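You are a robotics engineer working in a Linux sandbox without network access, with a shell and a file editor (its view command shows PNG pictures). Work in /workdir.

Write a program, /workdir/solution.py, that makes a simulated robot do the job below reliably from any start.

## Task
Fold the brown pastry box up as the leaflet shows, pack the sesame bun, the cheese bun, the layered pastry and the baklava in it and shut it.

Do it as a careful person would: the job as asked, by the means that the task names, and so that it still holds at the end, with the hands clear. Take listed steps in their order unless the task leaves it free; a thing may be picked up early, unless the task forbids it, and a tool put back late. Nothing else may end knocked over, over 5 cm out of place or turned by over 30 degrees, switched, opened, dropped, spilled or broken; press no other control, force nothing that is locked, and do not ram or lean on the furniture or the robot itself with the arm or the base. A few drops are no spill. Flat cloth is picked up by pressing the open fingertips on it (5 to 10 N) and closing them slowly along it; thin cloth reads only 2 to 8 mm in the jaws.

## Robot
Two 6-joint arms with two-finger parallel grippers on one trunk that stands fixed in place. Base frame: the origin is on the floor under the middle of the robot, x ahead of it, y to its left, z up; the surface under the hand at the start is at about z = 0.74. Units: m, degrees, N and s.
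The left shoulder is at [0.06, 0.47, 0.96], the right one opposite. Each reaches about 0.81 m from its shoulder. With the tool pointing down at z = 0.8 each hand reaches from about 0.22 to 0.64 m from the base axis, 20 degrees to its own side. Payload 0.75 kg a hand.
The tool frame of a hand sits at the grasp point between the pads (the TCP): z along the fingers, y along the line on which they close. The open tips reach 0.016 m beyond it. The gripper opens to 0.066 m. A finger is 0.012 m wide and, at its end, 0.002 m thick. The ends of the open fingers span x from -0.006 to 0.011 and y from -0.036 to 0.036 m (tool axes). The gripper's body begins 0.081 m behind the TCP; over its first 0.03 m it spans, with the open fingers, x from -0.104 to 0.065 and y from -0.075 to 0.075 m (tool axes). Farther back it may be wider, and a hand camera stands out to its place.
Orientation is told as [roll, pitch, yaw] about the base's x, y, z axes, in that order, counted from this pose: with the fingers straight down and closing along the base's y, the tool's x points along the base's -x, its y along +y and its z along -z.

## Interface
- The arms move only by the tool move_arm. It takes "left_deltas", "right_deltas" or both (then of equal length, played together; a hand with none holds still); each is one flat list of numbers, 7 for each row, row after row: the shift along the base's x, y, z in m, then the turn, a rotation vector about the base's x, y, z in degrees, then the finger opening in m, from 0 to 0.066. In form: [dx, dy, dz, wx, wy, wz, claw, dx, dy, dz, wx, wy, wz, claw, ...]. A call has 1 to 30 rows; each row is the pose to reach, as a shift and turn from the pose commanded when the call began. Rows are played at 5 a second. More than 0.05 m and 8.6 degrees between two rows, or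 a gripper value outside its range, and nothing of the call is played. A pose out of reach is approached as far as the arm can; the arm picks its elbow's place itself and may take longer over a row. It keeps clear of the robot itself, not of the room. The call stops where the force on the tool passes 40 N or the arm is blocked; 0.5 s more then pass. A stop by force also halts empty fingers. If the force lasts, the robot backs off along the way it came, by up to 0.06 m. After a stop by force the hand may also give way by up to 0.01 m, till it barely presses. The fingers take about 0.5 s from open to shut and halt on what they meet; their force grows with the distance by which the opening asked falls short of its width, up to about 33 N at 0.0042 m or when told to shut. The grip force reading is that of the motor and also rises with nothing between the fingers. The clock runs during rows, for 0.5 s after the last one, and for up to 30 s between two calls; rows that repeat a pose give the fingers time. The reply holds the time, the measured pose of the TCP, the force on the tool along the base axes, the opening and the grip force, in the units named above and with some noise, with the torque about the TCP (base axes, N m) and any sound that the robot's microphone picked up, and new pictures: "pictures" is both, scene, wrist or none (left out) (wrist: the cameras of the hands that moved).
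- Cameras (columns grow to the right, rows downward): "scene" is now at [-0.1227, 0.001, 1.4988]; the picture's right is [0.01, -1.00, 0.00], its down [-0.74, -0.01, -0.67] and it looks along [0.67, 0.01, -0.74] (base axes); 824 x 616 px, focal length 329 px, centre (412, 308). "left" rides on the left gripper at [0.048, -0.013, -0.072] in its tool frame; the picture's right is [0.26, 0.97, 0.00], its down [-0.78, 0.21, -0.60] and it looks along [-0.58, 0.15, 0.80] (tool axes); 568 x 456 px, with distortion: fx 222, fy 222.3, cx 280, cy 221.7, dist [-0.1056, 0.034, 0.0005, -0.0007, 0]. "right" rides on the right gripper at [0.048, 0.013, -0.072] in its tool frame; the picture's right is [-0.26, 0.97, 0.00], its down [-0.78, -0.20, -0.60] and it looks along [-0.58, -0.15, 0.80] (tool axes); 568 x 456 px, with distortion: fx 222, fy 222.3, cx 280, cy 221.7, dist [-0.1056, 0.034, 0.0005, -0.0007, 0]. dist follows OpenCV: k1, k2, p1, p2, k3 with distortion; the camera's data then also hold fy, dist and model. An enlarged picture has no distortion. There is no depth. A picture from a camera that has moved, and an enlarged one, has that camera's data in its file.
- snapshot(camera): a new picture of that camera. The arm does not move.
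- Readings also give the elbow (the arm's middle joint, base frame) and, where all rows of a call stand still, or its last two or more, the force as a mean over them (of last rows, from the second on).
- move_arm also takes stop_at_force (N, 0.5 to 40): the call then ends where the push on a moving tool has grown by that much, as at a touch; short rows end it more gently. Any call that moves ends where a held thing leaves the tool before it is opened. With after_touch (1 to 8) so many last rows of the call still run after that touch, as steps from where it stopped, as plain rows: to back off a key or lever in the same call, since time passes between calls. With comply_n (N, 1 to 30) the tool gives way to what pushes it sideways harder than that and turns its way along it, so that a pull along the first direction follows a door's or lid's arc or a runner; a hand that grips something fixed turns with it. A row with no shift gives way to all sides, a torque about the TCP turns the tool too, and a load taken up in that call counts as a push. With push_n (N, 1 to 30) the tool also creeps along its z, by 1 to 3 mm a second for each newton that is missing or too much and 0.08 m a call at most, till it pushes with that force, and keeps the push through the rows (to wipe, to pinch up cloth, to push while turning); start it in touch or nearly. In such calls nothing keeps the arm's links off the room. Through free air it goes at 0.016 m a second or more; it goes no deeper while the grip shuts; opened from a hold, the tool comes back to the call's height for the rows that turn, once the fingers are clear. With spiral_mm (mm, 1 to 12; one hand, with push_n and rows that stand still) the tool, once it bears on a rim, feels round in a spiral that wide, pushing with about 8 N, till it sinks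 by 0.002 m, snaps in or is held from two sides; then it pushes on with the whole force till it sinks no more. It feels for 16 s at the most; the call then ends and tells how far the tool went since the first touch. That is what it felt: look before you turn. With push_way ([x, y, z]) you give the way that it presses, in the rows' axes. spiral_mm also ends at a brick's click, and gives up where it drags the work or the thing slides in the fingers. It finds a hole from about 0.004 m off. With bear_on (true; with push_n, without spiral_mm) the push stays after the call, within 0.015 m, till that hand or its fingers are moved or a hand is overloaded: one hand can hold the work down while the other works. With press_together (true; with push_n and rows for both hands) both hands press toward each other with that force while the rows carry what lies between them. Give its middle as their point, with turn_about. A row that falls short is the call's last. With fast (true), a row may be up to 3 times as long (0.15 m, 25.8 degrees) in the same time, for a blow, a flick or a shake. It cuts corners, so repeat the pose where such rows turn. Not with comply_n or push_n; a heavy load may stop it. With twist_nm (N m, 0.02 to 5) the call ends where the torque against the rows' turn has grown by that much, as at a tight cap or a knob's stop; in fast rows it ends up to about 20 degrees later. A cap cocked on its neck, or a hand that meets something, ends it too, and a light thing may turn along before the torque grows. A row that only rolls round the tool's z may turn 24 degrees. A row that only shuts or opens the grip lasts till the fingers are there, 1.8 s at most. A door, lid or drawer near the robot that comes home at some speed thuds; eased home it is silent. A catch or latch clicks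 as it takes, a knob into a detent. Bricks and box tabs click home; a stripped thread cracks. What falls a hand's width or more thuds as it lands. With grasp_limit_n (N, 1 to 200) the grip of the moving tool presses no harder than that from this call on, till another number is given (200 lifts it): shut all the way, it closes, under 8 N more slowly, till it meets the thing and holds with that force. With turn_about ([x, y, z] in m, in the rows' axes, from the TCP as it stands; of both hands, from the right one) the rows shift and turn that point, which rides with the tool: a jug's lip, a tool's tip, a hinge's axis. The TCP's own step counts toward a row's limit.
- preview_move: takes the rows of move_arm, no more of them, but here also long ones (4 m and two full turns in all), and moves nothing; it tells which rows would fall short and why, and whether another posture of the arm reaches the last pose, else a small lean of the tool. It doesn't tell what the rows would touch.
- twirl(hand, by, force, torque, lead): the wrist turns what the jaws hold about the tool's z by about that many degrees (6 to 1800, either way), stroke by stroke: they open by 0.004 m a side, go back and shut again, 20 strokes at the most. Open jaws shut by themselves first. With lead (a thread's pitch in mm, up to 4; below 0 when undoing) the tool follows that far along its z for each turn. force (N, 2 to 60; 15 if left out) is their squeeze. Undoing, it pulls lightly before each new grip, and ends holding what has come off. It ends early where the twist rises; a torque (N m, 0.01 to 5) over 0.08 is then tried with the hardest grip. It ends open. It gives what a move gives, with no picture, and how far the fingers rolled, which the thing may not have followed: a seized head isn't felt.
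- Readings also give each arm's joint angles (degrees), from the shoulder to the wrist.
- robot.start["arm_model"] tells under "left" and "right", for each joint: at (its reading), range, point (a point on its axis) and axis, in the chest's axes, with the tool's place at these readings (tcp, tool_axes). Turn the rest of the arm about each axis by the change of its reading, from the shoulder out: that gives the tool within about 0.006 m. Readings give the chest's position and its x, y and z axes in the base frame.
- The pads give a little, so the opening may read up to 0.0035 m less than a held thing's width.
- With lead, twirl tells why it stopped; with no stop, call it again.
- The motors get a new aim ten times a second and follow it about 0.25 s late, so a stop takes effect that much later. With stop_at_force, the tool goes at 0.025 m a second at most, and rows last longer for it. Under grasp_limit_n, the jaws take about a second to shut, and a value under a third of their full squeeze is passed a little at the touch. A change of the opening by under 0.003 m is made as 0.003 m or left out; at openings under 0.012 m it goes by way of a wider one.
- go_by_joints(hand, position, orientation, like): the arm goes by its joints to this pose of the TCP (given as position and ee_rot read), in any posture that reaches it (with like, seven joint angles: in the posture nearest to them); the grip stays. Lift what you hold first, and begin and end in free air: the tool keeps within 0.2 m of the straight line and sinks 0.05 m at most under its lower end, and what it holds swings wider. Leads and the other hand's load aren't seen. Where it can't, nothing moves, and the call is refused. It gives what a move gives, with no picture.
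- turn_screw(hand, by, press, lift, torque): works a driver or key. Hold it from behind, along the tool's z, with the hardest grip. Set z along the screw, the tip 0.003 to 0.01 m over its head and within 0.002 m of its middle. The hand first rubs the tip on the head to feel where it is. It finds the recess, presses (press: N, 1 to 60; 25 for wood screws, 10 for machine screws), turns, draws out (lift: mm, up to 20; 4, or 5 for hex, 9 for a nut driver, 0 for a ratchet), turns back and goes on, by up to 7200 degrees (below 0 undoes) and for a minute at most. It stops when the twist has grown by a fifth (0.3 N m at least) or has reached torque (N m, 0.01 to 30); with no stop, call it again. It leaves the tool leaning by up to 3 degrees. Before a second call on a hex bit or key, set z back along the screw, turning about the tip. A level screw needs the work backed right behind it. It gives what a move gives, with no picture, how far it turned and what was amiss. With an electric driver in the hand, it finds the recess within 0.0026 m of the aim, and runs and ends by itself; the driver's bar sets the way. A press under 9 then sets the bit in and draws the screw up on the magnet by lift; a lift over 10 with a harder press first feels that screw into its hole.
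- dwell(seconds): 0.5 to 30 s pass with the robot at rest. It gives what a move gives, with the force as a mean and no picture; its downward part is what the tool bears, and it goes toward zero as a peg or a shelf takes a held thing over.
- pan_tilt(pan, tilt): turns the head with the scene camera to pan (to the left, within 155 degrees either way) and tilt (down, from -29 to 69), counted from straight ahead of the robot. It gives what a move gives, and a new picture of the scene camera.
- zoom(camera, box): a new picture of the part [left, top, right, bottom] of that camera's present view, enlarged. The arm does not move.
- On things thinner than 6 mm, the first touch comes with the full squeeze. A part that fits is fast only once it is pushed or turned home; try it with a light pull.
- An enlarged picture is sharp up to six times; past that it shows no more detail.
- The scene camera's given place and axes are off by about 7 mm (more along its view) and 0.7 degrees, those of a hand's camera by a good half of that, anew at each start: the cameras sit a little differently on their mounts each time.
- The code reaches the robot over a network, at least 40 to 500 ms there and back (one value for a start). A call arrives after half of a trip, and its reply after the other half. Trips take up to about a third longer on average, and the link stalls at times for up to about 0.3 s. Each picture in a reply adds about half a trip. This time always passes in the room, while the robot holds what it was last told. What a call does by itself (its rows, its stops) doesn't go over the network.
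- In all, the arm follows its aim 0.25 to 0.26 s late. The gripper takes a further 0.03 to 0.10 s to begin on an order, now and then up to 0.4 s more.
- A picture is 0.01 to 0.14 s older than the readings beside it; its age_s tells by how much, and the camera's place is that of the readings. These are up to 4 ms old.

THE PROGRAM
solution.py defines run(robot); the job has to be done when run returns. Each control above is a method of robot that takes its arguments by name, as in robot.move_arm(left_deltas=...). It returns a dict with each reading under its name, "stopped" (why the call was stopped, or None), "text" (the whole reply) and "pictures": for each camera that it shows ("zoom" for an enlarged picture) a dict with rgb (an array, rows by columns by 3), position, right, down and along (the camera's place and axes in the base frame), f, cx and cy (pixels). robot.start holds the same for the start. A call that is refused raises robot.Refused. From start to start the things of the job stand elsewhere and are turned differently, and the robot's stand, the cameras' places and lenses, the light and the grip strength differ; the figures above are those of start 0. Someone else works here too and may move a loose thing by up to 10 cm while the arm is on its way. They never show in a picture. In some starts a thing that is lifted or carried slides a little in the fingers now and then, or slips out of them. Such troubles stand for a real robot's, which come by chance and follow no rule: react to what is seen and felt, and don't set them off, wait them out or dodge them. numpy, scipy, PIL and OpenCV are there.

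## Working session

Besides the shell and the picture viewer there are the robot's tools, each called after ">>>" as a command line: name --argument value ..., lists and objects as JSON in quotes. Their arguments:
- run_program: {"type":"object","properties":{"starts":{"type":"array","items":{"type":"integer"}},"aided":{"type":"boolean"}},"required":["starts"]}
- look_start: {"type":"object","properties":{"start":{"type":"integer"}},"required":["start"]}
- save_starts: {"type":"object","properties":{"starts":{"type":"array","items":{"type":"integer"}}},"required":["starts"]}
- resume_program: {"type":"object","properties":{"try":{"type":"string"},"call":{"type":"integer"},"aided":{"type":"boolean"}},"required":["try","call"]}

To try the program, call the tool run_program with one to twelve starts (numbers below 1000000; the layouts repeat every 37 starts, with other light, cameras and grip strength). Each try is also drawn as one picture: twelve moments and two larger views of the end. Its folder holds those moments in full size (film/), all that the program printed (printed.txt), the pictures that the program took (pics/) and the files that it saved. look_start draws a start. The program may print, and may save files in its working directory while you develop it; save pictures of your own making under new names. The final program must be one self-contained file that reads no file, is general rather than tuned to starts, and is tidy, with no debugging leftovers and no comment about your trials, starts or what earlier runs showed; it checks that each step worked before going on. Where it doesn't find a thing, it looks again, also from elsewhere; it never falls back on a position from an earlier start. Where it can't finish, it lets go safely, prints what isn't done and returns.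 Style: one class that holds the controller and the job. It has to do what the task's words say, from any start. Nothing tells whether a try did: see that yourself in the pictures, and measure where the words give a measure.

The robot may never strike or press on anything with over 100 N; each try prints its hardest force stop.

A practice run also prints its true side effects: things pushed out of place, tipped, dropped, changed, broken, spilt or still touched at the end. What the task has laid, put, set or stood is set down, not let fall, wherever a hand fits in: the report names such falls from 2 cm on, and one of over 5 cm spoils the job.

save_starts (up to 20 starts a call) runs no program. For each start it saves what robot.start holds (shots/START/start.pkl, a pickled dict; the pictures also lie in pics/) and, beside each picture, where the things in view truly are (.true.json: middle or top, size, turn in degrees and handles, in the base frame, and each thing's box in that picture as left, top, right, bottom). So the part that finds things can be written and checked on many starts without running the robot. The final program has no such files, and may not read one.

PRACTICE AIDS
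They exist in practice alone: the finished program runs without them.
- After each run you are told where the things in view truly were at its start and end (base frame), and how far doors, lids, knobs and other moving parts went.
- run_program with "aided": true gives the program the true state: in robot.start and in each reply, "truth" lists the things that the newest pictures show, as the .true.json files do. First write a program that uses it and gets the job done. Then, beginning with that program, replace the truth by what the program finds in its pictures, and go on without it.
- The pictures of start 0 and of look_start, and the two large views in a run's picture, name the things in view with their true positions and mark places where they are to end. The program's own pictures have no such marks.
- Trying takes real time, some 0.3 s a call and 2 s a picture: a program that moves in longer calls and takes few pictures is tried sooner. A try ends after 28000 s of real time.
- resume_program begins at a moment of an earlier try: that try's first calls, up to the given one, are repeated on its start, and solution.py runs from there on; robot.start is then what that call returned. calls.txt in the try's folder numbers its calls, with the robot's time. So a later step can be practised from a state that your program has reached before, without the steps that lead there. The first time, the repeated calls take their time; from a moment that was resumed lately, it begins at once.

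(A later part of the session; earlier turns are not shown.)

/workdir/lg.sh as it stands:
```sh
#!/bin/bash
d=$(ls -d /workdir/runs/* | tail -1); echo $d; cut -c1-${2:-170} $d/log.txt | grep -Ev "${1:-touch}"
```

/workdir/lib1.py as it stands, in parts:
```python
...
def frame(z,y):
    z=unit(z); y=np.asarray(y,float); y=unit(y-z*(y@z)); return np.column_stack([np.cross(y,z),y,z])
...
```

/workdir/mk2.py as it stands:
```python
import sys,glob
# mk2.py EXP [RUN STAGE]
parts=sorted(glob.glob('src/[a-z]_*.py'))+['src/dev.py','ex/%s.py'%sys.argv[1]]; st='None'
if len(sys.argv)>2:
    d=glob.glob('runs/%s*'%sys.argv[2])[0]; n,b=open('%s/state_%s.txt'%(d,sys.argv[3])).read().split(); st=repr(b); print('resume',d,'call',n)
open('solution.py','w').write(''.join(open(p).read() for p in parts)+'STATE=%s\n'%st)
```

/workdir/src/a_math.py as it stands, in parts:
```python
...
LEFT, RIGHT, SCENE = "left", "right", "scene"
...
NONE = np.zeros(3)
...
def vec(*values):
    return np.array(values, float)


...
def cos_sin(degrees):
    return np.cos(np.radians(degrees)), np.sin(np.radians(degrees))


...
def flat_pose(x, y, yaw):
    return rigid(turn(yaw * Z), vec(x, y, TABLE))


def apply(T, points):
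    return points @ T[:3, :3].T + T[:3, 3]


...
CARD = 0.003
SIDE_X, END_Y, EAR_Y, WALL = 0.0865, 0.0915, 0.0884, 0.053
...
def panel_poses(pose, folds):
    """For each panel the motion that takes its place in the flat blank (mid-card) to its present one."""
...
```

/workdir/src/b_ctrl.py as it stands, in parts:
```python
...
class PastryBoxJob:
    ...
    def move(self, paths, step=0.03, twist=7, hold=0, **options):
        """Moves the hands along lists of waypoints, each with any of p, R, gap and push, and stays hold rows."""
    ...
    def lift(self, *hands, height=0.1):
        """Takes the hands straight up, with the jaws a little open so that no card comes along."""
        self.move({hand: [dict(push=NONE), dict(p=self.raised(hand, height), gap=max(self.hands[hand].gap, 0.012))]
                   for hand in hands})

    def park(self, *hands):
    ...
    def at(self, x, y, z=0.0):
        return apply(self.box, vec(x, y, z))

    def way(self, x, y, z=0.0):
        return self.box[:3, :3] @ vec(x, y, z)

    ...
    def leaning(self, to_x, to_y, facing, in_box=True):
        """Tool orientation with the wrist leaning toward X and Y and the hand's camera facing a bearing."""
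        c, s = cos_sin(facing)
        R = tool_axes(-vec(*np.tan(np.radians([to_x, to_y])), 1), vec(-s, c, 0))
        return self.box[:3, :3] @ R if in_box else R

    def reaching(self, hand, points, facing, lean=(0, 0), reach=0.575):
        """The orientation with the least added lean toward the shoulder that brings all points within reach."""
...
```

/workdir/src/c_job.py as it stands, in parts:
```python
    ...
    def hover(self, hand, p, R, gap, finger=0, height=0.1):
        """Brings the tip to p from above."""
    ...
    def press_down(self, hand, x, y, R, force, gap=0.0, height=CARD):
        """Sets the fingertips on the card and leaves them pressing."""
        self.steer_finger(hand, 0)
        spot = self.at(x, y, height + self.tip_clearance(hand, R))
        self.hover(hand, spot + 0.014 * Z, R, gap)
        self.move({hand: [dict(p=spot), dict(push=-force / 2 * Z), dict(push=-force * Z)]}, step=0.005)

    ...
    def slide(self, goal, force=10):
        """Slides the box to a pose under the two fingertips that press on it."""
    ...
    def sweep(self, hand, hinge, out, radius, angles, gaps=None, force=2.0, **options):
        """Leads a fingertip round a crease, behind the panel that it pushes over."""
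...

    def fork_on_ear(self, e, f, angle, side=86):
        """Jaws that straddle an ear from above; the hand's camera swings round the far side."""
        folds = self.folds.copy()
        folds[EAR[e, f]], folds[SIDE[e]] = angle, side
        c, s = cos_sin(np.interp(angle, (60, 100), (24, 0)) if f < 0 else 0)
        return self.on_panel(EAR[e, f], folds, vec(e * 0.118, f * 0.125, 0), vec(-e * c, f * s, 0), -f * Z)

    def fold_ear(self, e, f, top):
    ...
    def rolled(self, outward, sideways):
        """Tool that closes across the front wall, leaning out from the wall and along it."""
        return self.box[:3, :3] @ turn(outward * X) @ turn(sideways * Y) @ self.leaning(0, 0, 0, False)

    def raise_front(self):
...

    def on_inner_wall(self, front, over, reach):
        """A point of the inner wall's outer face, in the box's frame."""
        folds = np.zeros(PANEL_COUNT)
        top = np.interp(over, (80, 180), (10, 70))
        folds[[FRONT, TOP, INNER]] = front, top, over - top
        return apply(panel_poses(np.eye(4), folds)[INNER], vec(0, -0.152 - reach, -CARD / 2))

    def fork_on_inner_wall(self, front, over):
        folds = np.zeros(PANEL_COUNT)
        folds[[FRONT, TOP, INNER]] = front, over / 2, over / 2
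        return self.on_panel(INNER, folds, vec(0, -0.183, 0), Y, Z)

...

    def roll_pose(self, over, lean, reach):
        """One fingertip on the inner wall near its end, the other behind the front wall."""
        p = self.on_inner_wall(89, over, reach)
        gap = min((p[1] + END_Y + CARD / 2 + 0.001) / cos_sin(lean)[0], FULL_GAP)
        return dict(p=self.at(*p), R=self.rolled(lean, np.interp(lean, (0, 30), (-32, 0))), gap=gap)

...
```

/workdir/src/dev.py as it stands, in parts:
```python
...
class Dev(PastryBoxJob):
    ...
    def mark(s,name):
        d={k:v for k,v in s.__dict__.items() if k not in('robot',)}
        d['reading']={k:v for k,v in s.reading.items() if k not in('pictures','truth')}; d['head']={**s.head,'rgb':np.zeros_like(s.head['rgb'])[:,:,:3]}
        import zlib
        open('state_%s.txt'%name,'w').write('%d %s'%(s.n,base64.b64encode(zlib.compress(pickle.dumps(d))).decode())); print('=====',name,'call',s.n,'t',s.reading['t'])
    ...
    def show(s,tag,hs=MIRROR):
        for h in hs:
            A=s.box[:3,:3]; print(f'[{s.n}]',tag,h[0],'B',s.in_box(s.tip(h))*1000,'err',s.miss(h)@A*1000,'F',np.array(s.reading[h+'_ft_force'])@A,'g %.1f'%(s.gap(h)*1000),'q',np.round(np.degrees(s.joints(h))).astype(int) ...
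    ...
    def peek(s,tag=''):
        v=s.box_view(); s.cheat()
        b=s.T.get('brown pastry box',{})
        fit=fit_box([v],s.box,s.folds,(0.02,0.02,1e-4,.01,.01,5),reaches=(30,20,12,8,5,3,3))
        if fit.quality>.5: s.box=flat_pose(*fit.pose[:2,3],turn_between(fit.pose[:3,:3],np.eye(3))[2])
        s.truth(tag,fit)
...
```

```bash
cd /workdir && ./lg.sh '^shot|hover|press_down|drag' 190 | sed 's/est-true.* q / q /'
```

```text
/workdir/runs/041_start7
  >  [92] true [0.361, 0.174, 0.742] 1.0 tilt 0  q 0.91 S+=75 S-=74
[98] sweep:821 l B [58.7 10.3 36.6] err [2.8 0.3 3.4] F [ 5.8 -2.4  0.9] g 19.6 q [ 38  37  88   1  62 127]
  > 136 [99] true [0.361, 0.174, 0.741] 1.0 tilt 0  q 0.91 S+=133 S-=74
[100] sweep:821 l B [56.5 10.8 34. ] err [5.2 0.8 6.1] F [ 7.6 -2.   1.7] g 20.0 q [ 38  37  89   1  61 127]
  > (145, 5) [101] true [0.361, 0.174, 0.741] 1.0 tilt 0  q 0.91 S+=137 S-=74 E+f=-5 E+b=-5
[102] sweep:821 l B [53.1 10.8 30.8] err [4.8 0.8 7.3] F [ 6.3 -0.5  9.2] g 20.0 q [ 38  37  90   1  59 127]
  > (152, 8) [103] true [0.361, 0.174, 0.741] 1.0 tilt 0  q 0.93 S+=143 S-=74 E+f=-19 E+b=-19
[104] sweep:821 l B [49.7 10.9 25.5] err [3.4 0.9 6.1] F [ 5.5  1.  17.9] g 19.6 q [ 39  37  91   1  59 127]
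  > (158, 12) [105] true [0.361, 0.174, 0.741] 1.0 tilt 0  q 0.93 S+=154 S-=74 E+f=-50 E+b=-50
[106] sweep:821 l B [46.8 10.6 18.7] err [2.  0.6 2.9] F [ 6.2  1.6 21.3] g 19.6 q [ 39  38  91   2  58 127]
  > (163, 16) [107] true [0.361, 0.174, 0.741] 1.0 tilt 0  q 0.93 S+=161 S-=74 E+f=-78 E+b=-78
[108] sweep:821 l B [46.8 10.7 18.3] err [2.4 0.7 3.9] F [ 5.4  2.1 27.9] g 19.6 q [ 39  38  91   2  58 127]
  > (165, 20) [109] true [0.361, 0.174, 0.741] 1.0 tilt 0  q 0.95 S+=162 S-=74 E+f=-79 E+b=-79
[110] experiment:1013 l B [46.6 11.1 18. ] err [2.1 1.1 3.6] F [ 4.7  2.4 28.9] g 19.6 q [ 39  38  91   2  58 127]
  > held [111] true [0.361, 0.174, 0.741] 1.0 tilt 0  q 0.94 S+=162 S-=74 E+f=-79 E+b=-79
[112] sweep:821 l B [96.  10.8 47.8] err [0.  0.8 1.2] F [-4.4  2.5  1. ] g 19.3 q [ 36  41  78   0  69 125]
  > side [114] true [0.361, 0.174, 0.741] 1.0 tilt 0  q 0.93 S+=96 S-=74 E+f=-44 E+b=-44
[117] sweep:821 l B [-55.8   8.7  34.6] err [ 0.1 -1.3  1.5] F [-4.2  1.9  4.2] g 19.6 q [ 53  22 117 -15  37 153]
  > 136 [118] true [0.361, 0.174, 0.741] 1.0 tilt 0  q 0.93 S+=96 S-=133 E+f=-44 E+b=-44
[119] sweep:821 l B [-48.6   8.6  27.5] err [ 0.5 -1.4  2.7] F [-8.3  2.8 14.6] g 20.0 q [ 52  24 116 -15  36 152]
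  > (150, 10) [120] true [0.361, 0.174, 0.741] 1.0 tilt 0  q 0.90 S+=96 S-=147 E+f=-44 E+b=-44 E-f=-28 E-b=-28
[121] sweep:821 l B [-43.4   8.7  17.8] err [ 1.4 -1.3  2. ] F [-6.4  2.7 19.5] g 19.6 q [ 52  26 116 -16  35 152]
  > (163, 16) [122] true [0.361, 0.174, 0.741] 1.0 tilt 0  q 0.91 S+=96 S-=161 E+f=-44 E+b=-44 E-f=-77 E-b=-77
[123] experiment:1013 l B [-43.3   8.8  17.7] err [ 1.6 -1.2  1.9] F [-7.8  2.9 20.6] g 19.8 q [ 52  26 116 -16  35 152]
  > held [124] true [0.361, 0.174, 0.741] 1.0 tilt 0  q 0.91 S+=96 S-=161 E+f=-44 E+b=-44 E-f=-79 E-b=-79
[125] sweep:821 l B [-96.    8.1  49.1] err [-0.1 -1.9  2.5] F [ 2.2 -3.3 -1.6] g 19.3 q [ 59  17 122 -16  38 159]
  > side [127] true [0.361, 0.174, 0.741] 1.0 tilt 0  q 0.92 S+=96 S-=94 E+f=-44 E+b=-44 E-f=-43 E-b=-43
  >  [130] true [0.361, 0.172, 0.741] 1.0 tilt 0  q 0.93 S+=96 S-=94 E+f=-44 E+b=-44 E-f=-43 E-b=-43
===== ears call 130 t 287.6
```

```bash
cd /workdir; python3 - <<'E'
s=open('src/c_job.py').read()
a=s.index("    def on_inner_wall("); b=s.index("    def fork_on_inner_wall(")
s=s[:a]+'''    def on_inner_wall(self, front, over, reach):
        """A point of the inner wall's outer face, in the box's frame."""
        folds = np.zeros(PANEL_COUNT)
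        top = min(0.65 * over, 90)
        folds[[FRONT, TOP, INNER]] = front, top, over - top
        return apply(panel_poses(np.eye(4), folds)[INNER], vec(0, -0.152 - reach, -CARD / 2))

'''+s[b:]
a=s.index("    def roll_pose(")
s=s[:a]+'''    def roll_pose(self, front, over, lean, reach):
        """One fingertip on the inner wall near its end, the other behind the front wall."""
        p = self.on_inner_wall(front, over, reach)
        gap = min((p[1] + END_Y + CARD / 2 + 0.002) / cos_sin(lean)[0], 0.06) if over > 80 else 0.06
        return dict(p=self.at(*p), R=self.rolled(lean, np.interp(lean, (0, 30), (-32, 0))), gap=gap)

    def roll_inner_wall(self):
        start = self.roll_pose(self.folds[FRONT], 12, 35, 0.042)
        self.hover(RIGHT, start["p"] - self.way(0, 0.018), start["R"], 0.06, 1, height=0.125)
        self.move({RIGHT: [self.roll_pose(front, 12, 35, 0.042) for front in (60, 75, 88)]}, step=0.015)
        self.peek('up')
        for step in ((35, 35, 0.043), (55, 34, 0.043), (75, 32, 0.043), (90, 26, 0.042), (105, 18, 0.041), (120, 10, 0.04), (135, 5, 0.038),
                     (150, 2, 0.036), (165, 0, 0.035), (180, 0, 0.035)):
            self.move({RIGHT: self.roll_pose(90, *step)}, step=0.01, twist=6, hold=1, grasp_limit_n=15)
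            self.peek(str(step))
        self.move({RIGHT: dict(gap=0.006)}, hold=4, pictures="wrist")
        self.peek('squeezed')
        self.mark('squeezed')
        self.move({RIGHT: dict(gap=0.025, p=self.hands[RIGHT].p + self.way(0, 0.007))}, hold=2)
        self.peek('open')
        self.lift(RIGHT)
'''
s=s.replace("def fork_on_ear(self, e, f, angle, side=86)","def fork_on_ear(self, e, f, angle, side=88)")
open('src/c_job.py','w').write(s)
E
cat > ex/c11.py <<'E'
def experiment(b):
    b.quiet=True
    b.press_down(RIGHT,-0.0,-0.04,b.reaching(RIGHT,[b.at(0.0,-0.04)],0,(0,-30)),16)
    for e in (1,-1):
        hinge,out=vec(e*SIDE_X,0.01,0),e*X
        R=b.leaning(e*8,0,90); finger=int(np.sign(R[:,1]@b.way(*out)))
        b.hover(LEFT,b.at(e*0.115,0.01,0.042),R,0.05,finger)
        b.sweep(LEFT,hinge,out,0.044,np.linspace(70,136,8),((70,110),(0.05,0.02)))
        b.sweep(LEFT,hinge,out,0.044,[145,150,155],force=11,hold=14); b.peek('held'); b.show('h',[LEFT])
        b.sweep(LEFT,hinge,out,0.046,(135,120,105,90,80),force=0)
        b.lift(LEFT); b.peek('side')
    b.lift(RIGHT); b.mark('ears')
    b.press_down(RIGHT,0.0,-0.19,b.leaning(0,-30,-90),16,0.05); b.peek()
    for e,f,top in ((1,1,158),(-1,1,158),(1,-1,154),(-1,-1,154)):
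        b.fold_ear(e,f,top); b.peek('ear')
    b.park(LEFT,RIGHT); b.peek()
    b.press_down(LEFT,0,0.02,b.leaning(0,22,90),16,0.04); b.peek(); b.mark('front')
    for k in range(3):
        b.raise_front(); b.peek('raised')
        if b.folds[FRONT]>45: break
    b.slide(flat_pose(.35,.14,0),12); b.peek('slid')
    b.mark('roll'); b.quiet=False
    b.roll_inner_wall(); b.park(LEFT,RIGHT); b.peek('done'); b.mark('back')
E
python3 mk2.py c11 026 ears
```

```text
resume runs/026_start7 call 91
```

>>> resume_program --try "runs/026_start7" --call 91 --aided true

```text
start 7: the program ran to its end; ended at 454 s after 116 calls; force stops 0; side effects: none; picture: runs/042_start7/film.png
truly, at the start (base frame, m): brown pastry box middle [0.502, 0.209, 0.741], turned 5.0 degrees; sesame bun middle [0.556, -0.139, 0.759], turned 137.0 degrees; brown pastry box inside top [0.502, 0.211, 0.743], turned 5.0 degrees; cheese bun middle [0.425, -0.159, 0.759], turned 137.0 degrees; layered pastry middle [0.496, -0.083, 0.757], turned 137.0 degrees; baklava middle [0.484, -0.215, 0.756], turned 137.0 degrees; brown pastry box left front ear middle [0.401, 0.082, 0.741], turned to -0.0 degrees (shut 90.0, open 0.0); brown pastry box left side middle [0.39, 0.199, 0.741], turned to 0.0 degrees (shut 90.0, open 0.0); brown pastry box front wall middle [0.514, 0.092, 0.741], turned to -0.0 degrees (shut 90.0, open 0.0); brown pastry box wall top middle [0.517, 0.062, 0.741], turned to -0.0 degrees (shut 90.0, open 0.0); brown pastry box inner wall middle [0.519, 0.033, 0.741], turned to -0.0 degrees (shut 90.0, open 0.0); brown pastry box left back ear middle [0.379, 0.316, 0.741], turned to 0.0 degrees (shut 90.0, open 0.0); pastry pan middle [0.49, -0.149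, 0.744], turned 137.0 degrees; brown pastry box back wall middle [0.491, 0.327, 0.741], turned to -0.0 degrees (shut 90.0, open 0.0); brown pastry box right front ear middle [0.626, 0.103, 0.741], turned to -0.0 degrees (shut 90.0, open 0.0); brown pastry box right side middle [0.615, 0.22, 0.741], turned to 0.0 degrees (shut 90.0, open 0.0)
truly, at the end (base frame, m): brown pastry box middle [0.356, 0.144, 0.742], turned 1.0 degrees; sesame bun middle [0.556, -0.139, 0.759], turned 137.0 degrees; brown pastry box inside top [0.356, 0.146, 0.743], turned 1.0 degrees; cheese bun middle [0.425, -0.159, 0.759], turned 137.0 degrees; layered pastry middle [0.496, -0.083, 0.757], turned 137.0 degrees; baklava middle [0.484, -0.215, 0.756], turned 137.0 degrees; brown pastry box lid flap middle [0.352, 0.484, 0.742], turned to 0.0 degrees (shut 90.0, open 0.0); brown pastry box lid middle [0.353, 0.375, 0.741], turned to -0.0 degrees (shut 90.0, open 0.0); brown pastry box left lid wing middle [0.25, 0.378, 0.742], turned to 0.1 degrees (shut 90.0, open 0.0); brown pastry box right lid wing middle [0.456, 0.38, 0.742], turned to 0.0 degrees (shut 90.0, open 0.0); brown pastry box left back ear middle [0.296, 0.233, 0.769], turned to 88.2 degrees (shut 90.0, open 0.0); brown pastry box back wall middle [0.354, 0.263, 0.742], turned to 0.0 degrees (shut 90.0, open 0.0); brown pastry box right back ear middle [0.413, 0.234, 0.769], turned to 87.8 degrees (shut 90.0, open 0.0); brown pastry box left side middle [0.268, 0.143, 0.768], turned to 87.8 degrees (shut 90.0, open 0.0); brown pastry box right side middle [0.443, 0.145, 0.768], turned to 87.8 degrees (shut 90.0, open 0.0); pastry pan middle [0.49, -0.149, 0.744], turned 137.0 degrees
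truly, parts that move: brown pastry box left front ear turns from 90 (shut) to 0 (open) degrees: -0 at the start, -66 to 153.6 on the way, 87.8 at the end; brown pastry box left side turns from 90 (shut) to 0 (open) degrees: 0 at the start, 0 to 157.2 on the way, 87.8 at the end; brown pastry box front wall turns from 90 (shut) to 0 (open) degrees: -0 at the start, -2.9 to 91.9 on the way, 52 at the end; brown pastry box wall top turns from 90 (shut) to 0 (open) degrees: -0 at the start, -0.5 to 61.8 on the way, 31.8 at the end; brown pastry box inner wall turns from 90 (shut) to 0 (open) degrees: -0 at the start, -0.4 to 120.3 on the way, 64.9 at the end; brown pastry box left back ear turns from 90 (shut) to 0 (open) degrees: 0 at the start, -66 to 153.9 on the way, 88.2 at the end; brown pastry box back wall turns from 90 (shut) to 0 (open) degrees: -0 at the start, -0.1 to 0.7 on the way, 0 at the end; brown pastry box right front ear turns from 90 (shut) to 0 (open) degrees: -0 at the start, -51.3 to 153.4 on the way, 89.6 at the end
```

```bash
cd /workdir && ./lg.sh '^shot|hover|press_down|drag' 190 | sed 's/est-true.* q / q /'
```

```text
/workdir/runs/042_start7
  > held [99] true [0.361, 0.174, 0.741] 1.0 tilt 0  q 0.93 S+=153 S-=74 E+f=-51 E+b=-51
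[99] h l B [49.2 10.3 24.6] err [1.6 0.4 3.2] F [ 6.4 -0.  10.2] g 19.8 q [ 39  38  90   1  60 128]
  > side [102] true [0.361, 0.174, 0.741] 1.0 tilt 0  q 0.92 S+=88 S-=74 E+f=-25 E+b=-25
  > held [107] true [0.361, 0.174, 0.741] 1.0 tilt 0  q 0.91 S+=88 S-=157 E+f=-25 E+b=-25 E-f=-66 E-b=-66
[107] h l B [-44.6   9.5  20.4] err [ 2.6 -0.5 -1.1] F [-4.9  1.4  9.1] g 19.8 q [ 52  25 116 -16  35 153]
  > side [110] true [0.361, 0.174, 0.741] 1.0 tilt 0  q 0.91 S+=88 S-=90 E+f=-25 E+b=-25 E-f=-33 E-b=-33
===== ears call 111 t 269.2
  >  [115] true [0.361, 0.172, 0.742] 1.0 tilt 0  q 0.92 S+=88 S-=90 E+f=-25 E+b=-25 E-f=-33 E-b=-33
  > ear [123] true [0.361, 0.172, 0.742] 1.0 tilt 0  q 0.89 S+=88 S-=90 E+f=-25 E+b=88 E-f=-33 E-b=-33
  > ear [130] true [0.361, 0.173, 0.742] 1.0 tilt 0  q 0.89 S+=88 S-=88 E+f=-25 E+b=88 E-f=-33 E-b=88
  > ear [137] true [0.361, 0.173, 0.742] 1.0 tilt 0  q 0.86 S+=85 S-=88 E+f=87 E+b=88 E-f=-33 E-b=88
  > ear [144] true [0.361, 0.173, 0.742] 1.0 tilt 0  q 0.81 S+=85 S-=85 E+f=87 E+b=88 E-f=88 E-b=88
  >  [147] true [0.362, 0.173, 0.742] 1.0 tilt 0  q 0.86 S+=85 S-=85 E+f=87 E+b=88 E-f=88 E-b=88
  >  [151] true [0.362, 0.172, 0.741] 1.0 tilt 0  q 0.88 S+=85 S-=85 E+f=87 E+b=88 E-f=88 E-b=88
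===== front call 151 t 375.7
  > pried [156] true [0.364, 0.175, 0.741] 1.0 tilt 0  q 0.87 fw=1 S+=85 S-=85 E+f=87 E+b=88 E-f=88 E-b=88
  > held [158] true [0.364, 0.175, 0.741] 1.0 tilt 0  q 0.85 fw=1 S+=85 S-=85 E+f=87 E+b=88 E-f=88 E-b=88
  > raised [161] true [0.364, 0.175, 0.741] 1.0 tilt 0  q 0.87 fw=1 S+=85 S-=85 E+f=87 E+b=88 E-f=88 E-b=88
  > pried [166] true [0.364, 0.175, 0.741] 1.0 tilt 0  q 0.86 fw=35 top=12 in=10 S+=85 S-=85 E+f=87 E+b=88 E-f=88 E-b=88
  > held [168] true [0.365, 0.175, 0.741] 1.0 tilt 0  q 0.88 fw=92 top=6 in=6 S+=84 S-=84 E+f=111 E+b=88 E-f=112 E-b=88
  > raised [171] true [0.365, 0.175, 0.741] 1.0 tilt 0  q 0.80 fw=50 top=6 in=6 S+=84 S-=84 E+f=88 E+b=88 E-f=88 E-b=88
  > slid [173] true [0.355, 0.143, 0.741] 1.0 tilt 0  q 0.85 fw=48 top=6 in=6 S+=84 S-=84 E+f=88 E+b=88 E-f=88 E-b=88
===== roll call 173 t 415.1
[176] roll_inner_wall:919 r B [  0.7 -90.1 104. ] err [ 0.7 -3.3  0.5] F [-2.4 -5.3  0.7] g 59.6 q [53 37 86 34 33 25]
  > up [177] true [0.355, 0.142, 0.741] 1.0 tilt 0  q 0.91 fw=86 top=8 in=7 S+=84 S-=84 E+f=89 E+b=88 E-f=89 E-b=88
[178] roll_inner_wall:923 r B [  3.  -69.9  97.8] err [ 3.  -4.7  0.3] F [-4.1 -8.5  1.1] g 59.3 q [54 40 81 32 34 29]
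  > (35, 35, 0.043) [179] true [0.355, 0.142, 0.741] 1.0 tilt 0  q 0.86 fw=91 top=17 in=15 S+=84 S-=84 E+f=91 E+b=88 E-f=91 E-b=88
[180] roll_inner_wall:923 r B [  3.  -56.8  88.7] err [ 3.  -4.1  2.2] F [-3.9 -7.7  2.4] g 59.6 q [56 43 77 29 34 32]
  > (55, 34, 0.043) [181] true [0.355, 0.142, 0.741] 1.0 tilt 0  q 0.88 fw=91 top=31 in=19 S+=84 S-=84 E+f=99 E+b=88 E-f=100 E-b=88
[182] roll_inner_wall:923 r B [  3.2 -48.1  76. ] err [ 3.2 -3.4  4. ] F [-3.  -7.8  3.3] g 59.6 q [56 46 74 26 36 36]
  > (75, 32, 0.043) [183] true [0.355, 0.142, 0.741] 1.0 tilt 0  q 0.89 fw=91 top=49 in=19 S+=84 S-=84 E+f=99 E+b=88 E-f=100 E-b=88
[184] roll_inner_wall:923 r B [  3.8 -44.8  66.5] err [ 3.8 -1.7  6.6] F [-3.4 -8.1  4.5] g 56.6 q [59 47 70 11 37 50]
  > (90, 26, 0.042) [185] true [0.355, 0.142, 0.741] 1.0 tilt 0  q 0.87 fw=91 top=62 in=19 S+=84 S-=84 E+f=99 E+b=88 E-f=99 E-b=88
[186] roll_inner_wall:923 r B [  3.8 -43.7  59.2] err [ 3.8  0.9 11.1] F [-4.6 -7.9  6.7] g 52.7 q [64 49 66 -9 41 69]
  > (105, 18, 0.041) [187] true [0.355, 0.142, 0.741] 1.0 tilt 0  q 0.85 fw=91 top=61 in=32 S+=84 S-=84 E+f=98 E+b=88 E-f=98 E-b=88
[188] roll_inner_wall:923 r B [  4.3 -46.7  50.6] err [ 4.3  2.1 13.2] F [-2.9 -7.5  6.2] g 47.6 q [ 68  52  61 -25  48  81]
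  > (120, 10, 0.04) [189] true [0.355, 0.142, 0.741] 1.0 tilt 0  q 0.89 fw=91 top=54 in=53 S+=85 S-=85 E+f=96 E+b=88 E-f=96 E-b=88
[190] roll_inner_wall:923 r B [  5.2 -54.8  42.6] err [ 5.2  1.3 13.6] F [ -3.3 -10.5   7.8] g 38.4 q [ 70  55  58 -33  53  86]
  > (135, 5, 0.038) [191] true [0.355, 0.142, 0.741] 1.0 tilt 0  q 0.90 fw=91 top=56 in=68 S+=85 S-=85 E+f=94 E+b=88 E-f=94 E-b=88
STOPPED stopped in row 2 (right hand): the held thing left the tool; the commanded pose is now the measured one []
STOPPED stopped in row 1 (right hand): the held thing left the tool; the commanded pose is now the measured one []
[194] roll_inner_wall:923 r B [  5.3 -65.   35.1] err [ 5.3 -0.3 11. ] F [-0.7 -3.1  0.2] g 29.0 q [ 72  57  57 -38  56  89]
  > (150, 2, 0.036) [195] true [0.355, 0.142, 0.741] 1.0 tilt 0  q 0.96 fw=88 top=55 in=89 S+=86 S-=86 E+f=90 E+b=88 E-f=90 E-b=88
[196] roll_inner_wall:923 r B [  5.7 -70.6  37.6] err [ 5.7  2.9 16.5] F [-2.6 -7.1 -1.6] g 22.3 q [ 72  57  57 -40  58  90]
  > (165, 0, 0.035) [197] true [0.355, 0.142, 0.742] 1.0 tilt 0  q 0.88 fw=90 top=54 in=96 S+=87 S-=87 E+f=91 E+b=88 E-f=91 E-b=88
[198] roll_inner_wall:923 r B [  4.8 -76.3  37.2] err [ 4.8  6.2 17.7] F [ 3.1  6.3 -5.3] g 16.6 q [ 72  56  59 -41  56  90]
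  > (180, 0, 0.035) [199] true [0.355, 0.143, 0.742] 1.0 tilt 0  q 0.89 fw=89 top=56 in=108 S+=87 S-=87 E+f=90 E+b=88 E-f=90 E-b=88
[200] roll_inner_wall:925 r B [  6.6 -80.9  36.7] err [ 6.2  2.  17.2] F [-2.6 -8.9  0.6] g 8.7 q [ 72  56  58 -41  58  90]
  > squeezed [201] true [0.356, 0.146, 0.742] 1.0 tilt 0  q 0.91 fw=90 top=58 in=120 S+=88 S-=88 E+f=90 E+b=88 E-f=90 E-b=88
===== squeezed call 201 t 442.8
[202] roll_inner_wall:928 r B [  2.9 -71.1  41.6] err [ 4.5  7.7 22.1] F [ 3.2  7.2 -0.3] g 25.3 q [ 73  56  58 -41  57  90]
  > open [203] true [0.356, 0.145, 0.741] 1.0 tilt 0  q 0.95 fw=87 top=45 in=98 S+=88 S-=88 E+f=90? E+b=88 E-f=89 E-b=88
RESYNC left [ 1.3 -3.   7.5]
RESYNC right [ 1.6  6.  18.9]
  > done [207] true [0.356, 0.144, 0.742] 1.0 tilt 0  q 0.82 fw=52 top=32 in=65 S+=88 S-=88 E+f=90? E+b=88 E-f=88 E-b=88
===== back call 207 t 453.5
```

```bash
cd /workdir; python3 - <<'E'
s=open('src/c_job.py').read()
a=s.index("    def fork_on_inner_wall(")
s=s[:a]+'''    def roll_pose(self, front, over, lean, reach):
        """One fingertip on the inner wall near its end, the other behind the front wall."""
        p = self.on_inner_wall(front, over, reach)
        slack = np.interp(over, (135, 165), (0.009, 0.001))
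        gap = min((p[1] + END_Y + CARD / 2 + slack) / cos_sin(lean)[0], 0.064) if over > 80 else 0.064
        return dict(p=self.at(*p), R=self.rolled(lean, np.interp(lean, (0, 30), (-32, 0))), gap=gap)

    def roll_inner_wall(self):
        start = self.roll_pose(self.folds[FRONT], 12, 35, 0.042)
        self.hover(RIGHT, start["p"] - self.way(0, 0.018), start["R"], 0.064, 1, height=0.125)
        self.move({RIGHT: [self.roll_pose(front, 12, 35, 0.042) for front in (60, 75, 88)]}, step=0.015)
        for steps in (((35, 35, 0.043), (55, 34, 0.043), (75, 32, 0.043), (90, 26, 0.042), (105, 18, 0.041), (120, 10, 0.04)), ((135, 5, 0.038),),
                     ((150, 2, 0.037),), ((165, 0, 0.037),), ((180, 0, 0.037),)):
            self.move({RIGHT: [self.roll_pose(90, *step) for step in steps]}, step=0.01, twist=6, hold=1, grasp_limit_n=15)
            self.peek(str(steps[-1]))
        self.move({RIGHT: dict(gap=0.004)}, hold=3)
        self.peek('squeezed')
        self.move({RIGHT: [dict(push=-5 * Z), dict(push=-10 * Z)]}, hold=3)
        self.peek('pushed')
        self.mark('squeezed')
        self.move({RIGHT: dict(push=NONE, gap=0.025, p=self.hands[RIGHT].p + self.way(0, 0.007))}, hold=2)
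        self.peek('open')
        self.lift(RIGHT)
'''
open('src/c_job.py','w').write(s)
E
cat > ex/c12.py <<'E'
def experiment(b):
    b.quiet=False
    b.roll_inner_wall(); b.park(LEFT,RIGHT); b.peek('done'); b.mark('back')
E
python3 mk2.py c12 042 roll
```

```text
resume runs/042_start7 call 173
```

>>> resume_program --try "runs/042_start7" --call 173 --aided true

```text
start 7: the program ran to its end; ended at 447 s after 23 calls; force stops 0; side effects: none; picture: runs/043_start7/film.png
truly, at the start (base frame, m): brown pastry box middle [0.502, 0.209, 0.741], turned 5.0 degrees; sesame bun middle [0.556, -0.139, 0.759], turned 137.0 degrees; brown pastry box inside top [0.502, 0.211, 0.743], turned 5.0 degrees; cheese bun middle [0.425, -0.159, 0.759], turned 137.0 degrees; layered pastry middle [0.496, -0.083, 0.757], turned 137.0 degrees; baklava middle [0.484, -0.215, 0.756], turned 137.0 degrees; brown pastry box left front ear middle [0.401, 0.082, 0.741], turned to -0.0 degrees (shut 90.0, open 0.0); brown pastry box left side middle [0.39, 0.199, 0.741], turned to 0.0 degrees (shut 90.0, open 0.0); brown pastry box front wall middle [0.514, 0.092, 0.741], turned to -0.0 degrees (shut 90.0, open 0.0); brown pastry box wall top middle [0.517, 0.062, 0.741], turned to -0.0 degrees (shut 90.0, open 0.0); brown pastry box inner wall middle [0.519, 0.033, 0.741], turned to -0.0 degrees (shut 90.0, open 0.0); brown pastry box left back ear middle [0.379, 0.316, 0.741], turned to 0.0 degrees (shut 90.0, open 0.0); pastry pan middle [0.49, -0.149, 0.744], turned 137.0 degrees; brown pastry box back wall middle [0.491, 0.327, 0.741], turned to -0.0 degrees (shut 90.0, open 0.0); brown pastry box right front ear middle [0.626, 0.103, 0.741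], turned to -0.0 degrees (shut 90.0, open 0.0); brown pastry box right side middle [0.615, 0.22, 0.741], turned to 0.0 degrees (shut 90.0, open 0.0)
truly, at the end (base frame, m): brown pastry box middle [0.355, 0.141, 0.742], turned 1.0 degrees; sesame bun middle [0.556, -0.139, 0.759], turned 137.0 degrees; brown pastry box inside top [0.355, 0.143, 0.743], turned 1.0 degrees; cheese bun middle [0.425, -0.159, 0.759], turned 137.0 degrees; layered pastry middle [0.496, -0.083, 0.757], turned 137.0 degrees; baklava middle [0.484, -0.215, 0.756], turned 137.0 degrees; brown pastry box lid flap middle [0.352, 0.481, 0.742], turned to 0.0 degrees (shut 90.0, open 0.0); brown pastry box lid middle [0.353, 0.372, 0.741], turned to -0.0 degrees (shut 90.0, open 0.0); brown pastry box left lid wing middle [0.25, 0.375, 0.742], turned to 0.1 degrees (shut 90.0, open 0.0); brown pastry box right lid wing middle [0.456, 0.377, 0.742], turned to 0.0 degrees (shut 90.0, open 0.0); brown pastry box left back ear middle [0.296, 0.229, 0.769], turned to 88.2 degrees (shut 90.0, open 0.0); brown pastry box back wall middle [0.354, 0.259, 0.742], turned to 0.0 degrees (shut 90.0, open 0.0); brown pastry box right back ear middle [0.413, 0.231, 0.769], turned to 87.8 degrees (shut 90.0, open 0.0); brown pastry box left side middle [0.268, 0.14, 0.768], turned to 87.9 degrees (shut 90.0, open 0.0); brown pastry box right side middle [0.443, 0.142, 0.768], turned to 87.9 degrees (shut 90.0, open 0.0); pastry pan middle [0.49, -0.149, 0.744], turned 137.0 degrees
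truly, parts that move: brown pastry box left front ear turns from 90 (shut) to 0 (open) degrees: -0 at the start, -66 to 153.6 on the way, 87.8 at the end; brown pastry box left side turns from 90 (shut) to 0 (open) degrees: 0 at the start, 0 to 157.2 on the way, 87.9 at the end; brown pastry box front wall turns from 90 (shut) to 0 (open) degrees: -0 at the start, -2.9 to 91.9 on the way, 51.6 at the end; brown pastry box wall top turns from 90 (shut) to 0 (open) degrees: -0 at the start, -0.5 to 60.6 on the way, 33.2 at the end; brown pastry box inner wall turns from 90 (shut) to 0 (open) degrees: -0 at the start, -0.4 to 119 on the way, 67.7 at the end; brown pastry box left back ear turns from 90 (shut) to 0 (open) degrees: 0 at the start, -66 to 153.9 on the way, 88.2 at the end; brown pastry box back wall turns from 90 (shut) to 0 (open) degrees: -0 at the start, -0.1 to 0.7 on the way, 0 at the end; brown pastry box right front ear turns from 90 (shut) to 0 (open) degrees: -0 at the start, -51.3 to 153.4 on the way, 87.6 at the end
```

```bash
cd /workdir && ./lg.sh '^shot|hover|press_down|drag' 190 | sed 's/est-true.* q / q /'
```

```text
/workdir/runs/043_start7
[176] roll_inner_wall:899 r B [  0.4 -89.  104.2] err [ 0.4 -2.2  0.6] F [-3.3 -6.2  1.3] g 65.5 q [53 37 87 34 32 25]
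[177] roll_inner_wall:902 r B [  3.4 -45.5  50. ] err [ 3.4  3.3 12.7] F [-2.8 -7.1  5.8] g 53.8 q [ 68  52  63 -25  47  81]
  > (120, 10, 0.04) [178] true [0.355, 0.142, 0.741] 1.0 tilt 0  q 0.92 fw=91 top=52 in=56 S+=85 S-=85 E+f=97 E+b=88 E-f=97 E-b=88
[179] roll_inner_wall:902 r B [  2.9 -51.8  39.3] err [ 2.9  4.3 10.3] F [-1.1 -5.5  4.4] g 46.2 q [ 70  54  60 -33  51  86]
  > (135, 5, 0.038) [180] true [0.355, 0.142, 0.741] 1.0 tilt 0  q 0.90 fw=87 top=58 in=68 S+=85 S-=85 E+f=89 E+b=88 E-f=89 E-b=88
[181] roll_inner_wall:902 r B [  3.1 -61.6  33.8] err [ 3.1  2.6 10.6] F [-1.2 -8.9  6. ] g 33.1 q [ 72  56  58 -37  55  88]
  > (150, 2, 0.037) [182] true [0.355, 0.142, 0.741] 1.0 tilt 0  q 0.92 fw=88 top=57 in=84 S+=86 S-=86 E+f=90 E+b=88 E-f=90 E-b=88
[183] roll_inner_wall:902 r B [  3.  -68.9  30. ] err [ 3.   4.1 10.8] F [-3.7 -7.4  7.4] g 24.6 q [ 73  57  58 -40  57  90]
  > (165, 0, 0.037) [184] true [0.355, 0.142, 0.741] 1.0 tilt 0  q 0.90 fw=90 top=57 in=99 S+=87 S-=87 E+f=91 E+b=88 E-f=91 E-b=88
[185] roll_inner_wall:902 r B [  2.6 -78.2  27.4] err [2.6 4.3 9.9] F [0.5 5.7 2. ] g 15.4 q [ 72  57  59 -40  56  90]
  > (180, 0, 0.037) [186] true [0.355, 0.142, 0.741] 1.0 tilt 0  q 0.86 fw=90 top=60 in=110 S+=87 S-=87 E+f=90 E+b=88 E-f=90 E-b=88
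[187] roll_inner_wall:904 r B [  3.3 -84.3  26.3] err [ 3.2 -2.   8.8] F [ -6.5 -19.5  11.1] g 8.5 q [ 72  57  58 -40  58  89]
  > squeezed [188] true [0.355, 0.142, 0.741] 1.0 tilt 0  q 0.90 fw=90 top=60 in=119 S+=88 S-=88 E+f=90 E+b=88 E-f=90 E-b=88
[189] roll_inner_wall:906 r B [  3.4 -84.4  24.1] err [ 3.5 -2.   6.6] F [-2.1 -7.2 18.6] g 8.5 q [ 72  57  58 -40  57  89]
  > pushed [190] true [0.355, 0.142, 0.741] 1.0 tilt 0  q 0.89 fw=90 top=61 in=119 S+=88 S-=88 E+f=90 E+b=88 E-f=90 E-b=88
===== squeezed call 190 t 435.5
[191] roll_inner_wall:909 r B [ -1.9 -71.2  23.2] err [-1.8  4.3  5.7] F [ 3.2  9.4 -3.3] g 25.5 q [ 73  57  60 -40  55  90]
  > open [192] true [0.355, 0.142, 0.741] 1.0 tilt 0  q 0.89 fw=89 top=51 in=108 S+=88 S-=88 E+f=90 E+b=88 E-f=90 E-b=88
  > done [196] true [0.355, 0.141, 0.742] 1.0 tilt 0  q 0.83 fw=52 top=33 in=68 S+=88 S-=88 E+f=88 E+b=88 E-f=88 E-b=88
===== back call 196 t 446.1
```

```bash
cd /workdir && sed -i 's/def fork_on_ear(self, e, f, angle, side=88)/def fork_on_ear(self, e, f, angle, side=91)/' src/c_job.py && cat > ex/c13.py <<'E'
def experiment(b):
    b.quiet=True
    b.press_down(RIGHT,0.0,-0.19,b.leaning(0,-30,-90),16,0.05); b.peek()
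    for e,f,top in ((1,1,158),(-1,1,158),(1,-1,154),(-1,-1,154)):
        b.fold_ear(e,f,top); b.peek('ear')
    b.park(LEFT,RIGHT); b.peek()
    b.press_down(LEFT,0,0.02,b.leaning(0,22,90),16,0.04); b.peek(); b.mark('front')
    for k in range(3):
        b.raise_front(); b.peek('raised')
        if b.folds[FRONT]>45: break
    b.slide(flat_pose(.35,.14,0),12); b.peek('slid')
    b.mark('roll'); b.quiet=False
    b.roll_inner_wall(); b.park(LEFT,RIGHT); b.peek('done'); b.mark('back')
E
python3 mk2.py c13 041 ears
```

```text
resume runs/041_start7 call 130
```

>>> resume_program --try "runs/041_start7" --call 130 --aided true

```text
start 7: the program ran to its end; ended at 467 s after 86 calls; force stops 0; side effects: none; picture: runs/044_start7/film.png
truly, at the start (base frame, m): brown pastry box middle [0.502, 0.209, 0.741], turned 5.0 degrees; sesame bun middle [0.556, -0.139, 0.759], turned 137.0 degrees; brown pastry box inside top [0.502, 0.211, 0.743], turned 5.0 degrees; cheese bun middle [0.425, -0.159, 0.759], turned 137.0 degrees; layered pastry middle [0.496, -0.083, 0.757], turned 137.0 degrees; baklava middle [0.484, -0.215, 0.756], turned 137.0 degrees; brown pastry box left front ear middle [0.401, 0.082, 0.741], turned to -0.0 degrees (shut 90.0, open 0.0); brown pastry box left side middle [0.39, 0.199, 0.741], turned to 0.0 degrees (shut 90.0, open 0.0); brown pastry box front wall middle [0.514, 0.092, 0.741], turned to -0.0 degrees (shut 90.0, open 0.0); brown pastry box wall top middle [0.517, 0.062, 0.741], turned to -0.0 degrees (shut 90.0, open 0.0); brown pastry box inner wall middle [0.519, 0.033, 0.741], turned to -0.0 degrees (shut 90.0, open 0.0); brown pastry box left back ear middle [0.379, 0.316, 0.741], turned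 to 0.0 degrees (shut 90.0, open 0.0); pastry pan middle [0.49, -0.149, 0.744], turned 137.0 degrees; brown pastry box back wall middle [0.491, 0.327, 0.741], turned to -0.0 degrees (shut 90.0, open 0.0); brown pastry box right front ear middle [0.626, 0.103, 0.741], turned to -0.0 degrees (shut 90.0, open 0.0); brown pastry box right side middle [0.615, 0.22, 0.741], turned to 0.0 degrees (shut 90.0, open 0.0)
truly, at the end (base frame, m): brown pastry box middle [0.357, 0.144, 0.741], turned 2.0 degrees; sesame bun middle [0.556, -0.139, 0.759], turned 137.0 degrees; brown pastry box inside top [0.357, 0.146, 0.743], turned 2.0 degrees; cheese bun middle [0.425, -0.159, 0.759], turned 137.0 degrees; layered pastry middle [0.496, -0.083, 0.757], turned 137.0 degrees; baklava middle [0.484, -0.215, 0.756], turned 137.0 degrees; brown pastry box lid flap middle [0.346, 0.483, 0.742], turned to -0.0 degrees (shut 90.0, open 0.0); brown pastry box lid middle [0.35, 0.375, 0.742], turned to 0.0 degrees (shut 90.0, open 0.0); brown pastry box left lid wing middle [0.247, 0.375, 0.742], turned to 0.0 degrees (shut 90.0, open 0.0); brown pastry box right lid wing middle [0.452, 0.382, 0.742], turned to 0.1 degrees (shut 90.0, open 0.0); brown pastry box left back ear middle [0.297, 0.231, 0.768], turned to 88.8 degrees (shut 90.0, open 0.0); brown pastry box back wall middle [0.353, 0.262, 0.742], turned to 0.0 degrees (shut 90.0, open 0.0); brown pastry box right back ear middle [0.411, 0.235, 0.768], turned to 87.7 degrees (shut 90.0, open 0.0); brown pastry box left side middle [0.271, 0.141, 0.768], turned to 90.1 degrees (shut 90.0, open 0.0); brown pastry box right side middle [0.444, 0.147, 0.768], turned to 90.1 degrees (shut 90.0, open 0.0); pastry pan middle [0.49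, -0.149, 0.744], turned 137.0 degrees
truly, parts that move: brown pastry box left front ear turns from 90 (shut) to 0 (open) degrees: -0 at the start, -78.7 to 152.7 on the way, 87.4 at the end; brown pastry box left side turns from 90 (shut) to 0 (open) degrees: 0 at the start, 0 to 161.1 on the way, 90.1 at the end; brown pastry box front wall turns from 90 (shut) to 0 (open) degrees: -0 at the start, -4.7 to 90.7 on the way, 50.8 at the end; brown pastry box wall top turns from 90 (shut) to 0 (open) degrees: -0 at the start, -0.6 to 97.4 on the way, 56.8 at the end; brown pastry box inner wall turns from 90 (shut) to 0 (open) degrees: -0 at the start, -0.5 to 62.8 on the way, 34.4 at the end; brown pastry box left back ear turns from 90 (shut) to 0 (open) degrees: 0 at the start, -78.7 to 155.1 on the way, 88.8 at the end; brown pastry box back wall turns from 90 (shut) to 0 (open) degrees: -0 at the start, -0.5 to 0.9 on the way, 0 at the end; brown pastry box right front ear turns from 90 (shut) to 0 (open) degrees: -0 at the start, -78.9 to 153.6 on the way, 87.6 at the end
```

```bash
cd /workdir && ./lg.sh '^shot|hover|press_down|drag' 190 | sed 's/est-true.* q / q /'
```

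```text
/workdir/runs/044_start7
  >  [134] true [0.361, 0.173, 0.742] 1.0 tilt 0  q 0.95 S+=96 S-=94 E+f=-44 E+b=-44? E-f=-43 E-b=-43?
  > ear [141] true [0.362, 0.173, 0.742] 1.0 tilt 0  q 0.90 S+=90 S-=94 E+f=-44 E+b=88 E-f=-43 E-b=-43
  > ear [148] true [0.362, 0.173, 0.742] 1.0 tilt 0  q 0.90 S+=90 S-=91 E+f=-44 E+b=88 E-f=-43 E-b=89
  > ear [155] true [0.362, 0.173, 0.742] 1.0 tilt 0  q 0.86 S+=87 S-=91 E+f=87 E+b=88 E-f=-43 E-b=89
  > ear [162] true [0.362, 0.173, 0.742] 1.0 tilt 0  q 0.76 S+=87 S-=85 E+f=87 E+b=88 E-f=87 E-b=89
  >  [165] true [0.362, 0.173, 0.742] 1.0 tilt 0  q 0.87 S+=87 S-=85 E+f=87 E+b=88 E-f=87 E-b=89
  >  [169] true [0.363, 0.172, 0.741] 1.0 tilt 0  q 0.88 S+=87 S-=85 E+f=87 E+b=88 E-f=87 E-b=89
===== front call 169 t 392.2
  > pried [174] true [0.364, 0.173, 0.741] 1.0 tilt 0  q 0.88 fw=1 S+=87 S-=85 E+f=87 E+b=88 E-f=87 E-b=89
  > held [176] true [0.364, 0.173, 0.741] 1.0 tilt 0  q 0.86 fw=1 S+=87 S-=85 E+f=87 E+b=88 E-f=87 E-b=89
  > raised [179] true [0.364, 0.173, 0.741] 1.0 tilt 0  q 0.86 fw=1 S+=87 S-=85 E+f=87 E+b=88 E-f=87 E-b=89
  > pried [184] true [0.365, 0.173, 0.741] 1.0 tilt 0  q 0.86 fw=37 top=11 in=8 S+=87 S-=85 E+f=87 E+b=88 E-f=87 E-b=89
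  > held [186] true [0.365, 0.173, 0.741] 1.0 tilt 0  q 0.89 fw=91 top=6 in=6 S+=87 S-=85 E+f=96 E+b=88 E-f=93 E-b=89
  > raised [189] true [0.365, 0.173, 0.741] 1.0 tilt 0  q 0.78 fw=49 top=6 in=6 S+=87 S-=85 E+f=88 E+b=88 E-f=87 E-b=89
  > slid [191] true [0.356, 0.143, 0.741] 1.0 tilt 0  q 0.89 fw=48 top=6 in=5 S+=87 S-=85 E+f=88 E+b=88 E-f=87 E-b=89
===== roll call 191 t 432.1
[194] roll_inner_wall:899 r B [ -0.3 -87.2 104. ] err [-0.3 -0.4  0.4] F [-3.  -5.6  0.4] g 65.5 q [53 37 86 34 33 25]
[195] roll_inner_wall:902 r B [  3.  -46.   46.1] err [3.  2.8 8.7] F [-1.8 -5.4  3.1] g 54.3 q [ 68  52  62 -25  48  81]
  > (120, 10, 0.04) [196] true [0.356, 0.142, 0.741] 1.0 tilt 0  q 0.87 fw=89 top=91 in=18 S+=89 S-=89 E+f=91 E+b=88 E-f=92 E-b=89
[197] roll_inner_wall:902 r B [  2.6 -49.5  41.4] err [ 2.6  6.6 12.4] F [-1.  -4.9  4.2] g 46.7 q [ 71  55  59 -33  53  86]
  > (135, 5, 0.038) [198] true [0.356, 0.142, 0.741] 1.0 tilt 0  q 0.90 fw=88 top=96 in=20 S+=90 S-=90 E+f=90 E+b=88 E-f=90 E-b=89
STOPPED stopped in row 3 (right hand): the held thing left the tool; the commanded pose is now the measured one []
[200] roll_inner_wall:902 r B [  3.3 -61.   35.9] err [ 3.3  3.2 12.7] F [-1.8 -5.8 -0.2] g 32.9 q [ 72  57  57 -38  56  89]
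  > (150, 2, 0.037) [201] true [0.356, 0.142, 0.741] 1.0 tilt 0  q 0.90 fw=88 top=97 in=37 S+=90 S-=90 E+f=90 E+b=88 E-f=90 E-b=89
[202] roll_inner_wall:902 r B [  5.1 -69.   37.1] err [ 5.1  4.  18. ] F [ -2.9 -11.6   1.4] g 25.1 q [ 72  57  57 -41  58  90]
  > (165, 0, 0.037) [203] true [0.357, 0.143, 0.741] 1.0 tilt 0  q 0.88 fw=89 top=97 in=49 S+=90 S-=90 E+f=90 E+b=88 E-f=90 E-b=89
[204] roll_inner_wall:902 r B [  5.8 -75.8  37.1] err [ 5.8  6.7 19.6] F [ 2.   5.  -2.5] g 17.0 q [ 72  56  58 -41  57  90]
  > (180, 0, 0.037) [205] true [0.358, 0.144, 0.741] 2.0 tilt 0  q 0.86 fw=89 top=97 in=62 S+=90 S-=90 E+f=90 E+b=88 E-f=90 E-b=89
[206] roll_inner_wall:904 r B [  4.9 -75.9  37.2] err [ 7.3  7.8 19.7] F [ -3.4 -12.2   2.6] g 16.8 q [ 72  57  57 -40  57  89]
  > squeezed [207] true [0.359, 0.145, 0.741] 2.0 tilt 0  q 0.88 fw=89 top=97 in=63 S+=90 S-=90 E+f=90 E+b=88 E-f=90 E-b=89
[208] roll_inner_wall:906 r B [  3.8 -77.3  37.2] err [ 7.6  7.7 19.7] F [-1.7 -8.4 11.9] g 16.8 q [ 72  57  57 -41  57  89]
  > pushed [209] true [0.359, 0.145, 0.741] 2.0 tilt 0  q 0.87 fw=89 top=97 in=63 S+=90 S-=90 E+f=90 E+b=88 E-f=90 E-b=89
===== squeezed call 209 t 454.1
[210] roll_inner_wall:909 r B [  1.5 -70.7  38.3] err [ 5.4  7.4 20.8] F [ 2.7  7.8 -3.6] g 25.3 q [ 72  56  58 -41  56  90]
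  > open [211] true [0.358, 0.144, 0.741] 2.0 tilt 0  q 0.89 fw=88 top=91 in=52 S+=90 S-=90 E+f=90 E+b=88 E-f=90 E-b=89
STOPPED stopped in row 4 (right hand): the held thing left the tool; the commanded pose is now the measured one []
RESYNC left [ 3.9 -1.6  8.3]
RESYNC right [ 0.8  4.6 19.6]
  > done [216] true [0.357, 0.144, 0.741] 2.0 tilt 0  q 0.86 fw=51 top=57 in=34 S+=90 S-=90 E+f=88 E+b=88 E-f=87 E-b=89
===== back call 216 t 466.2
```

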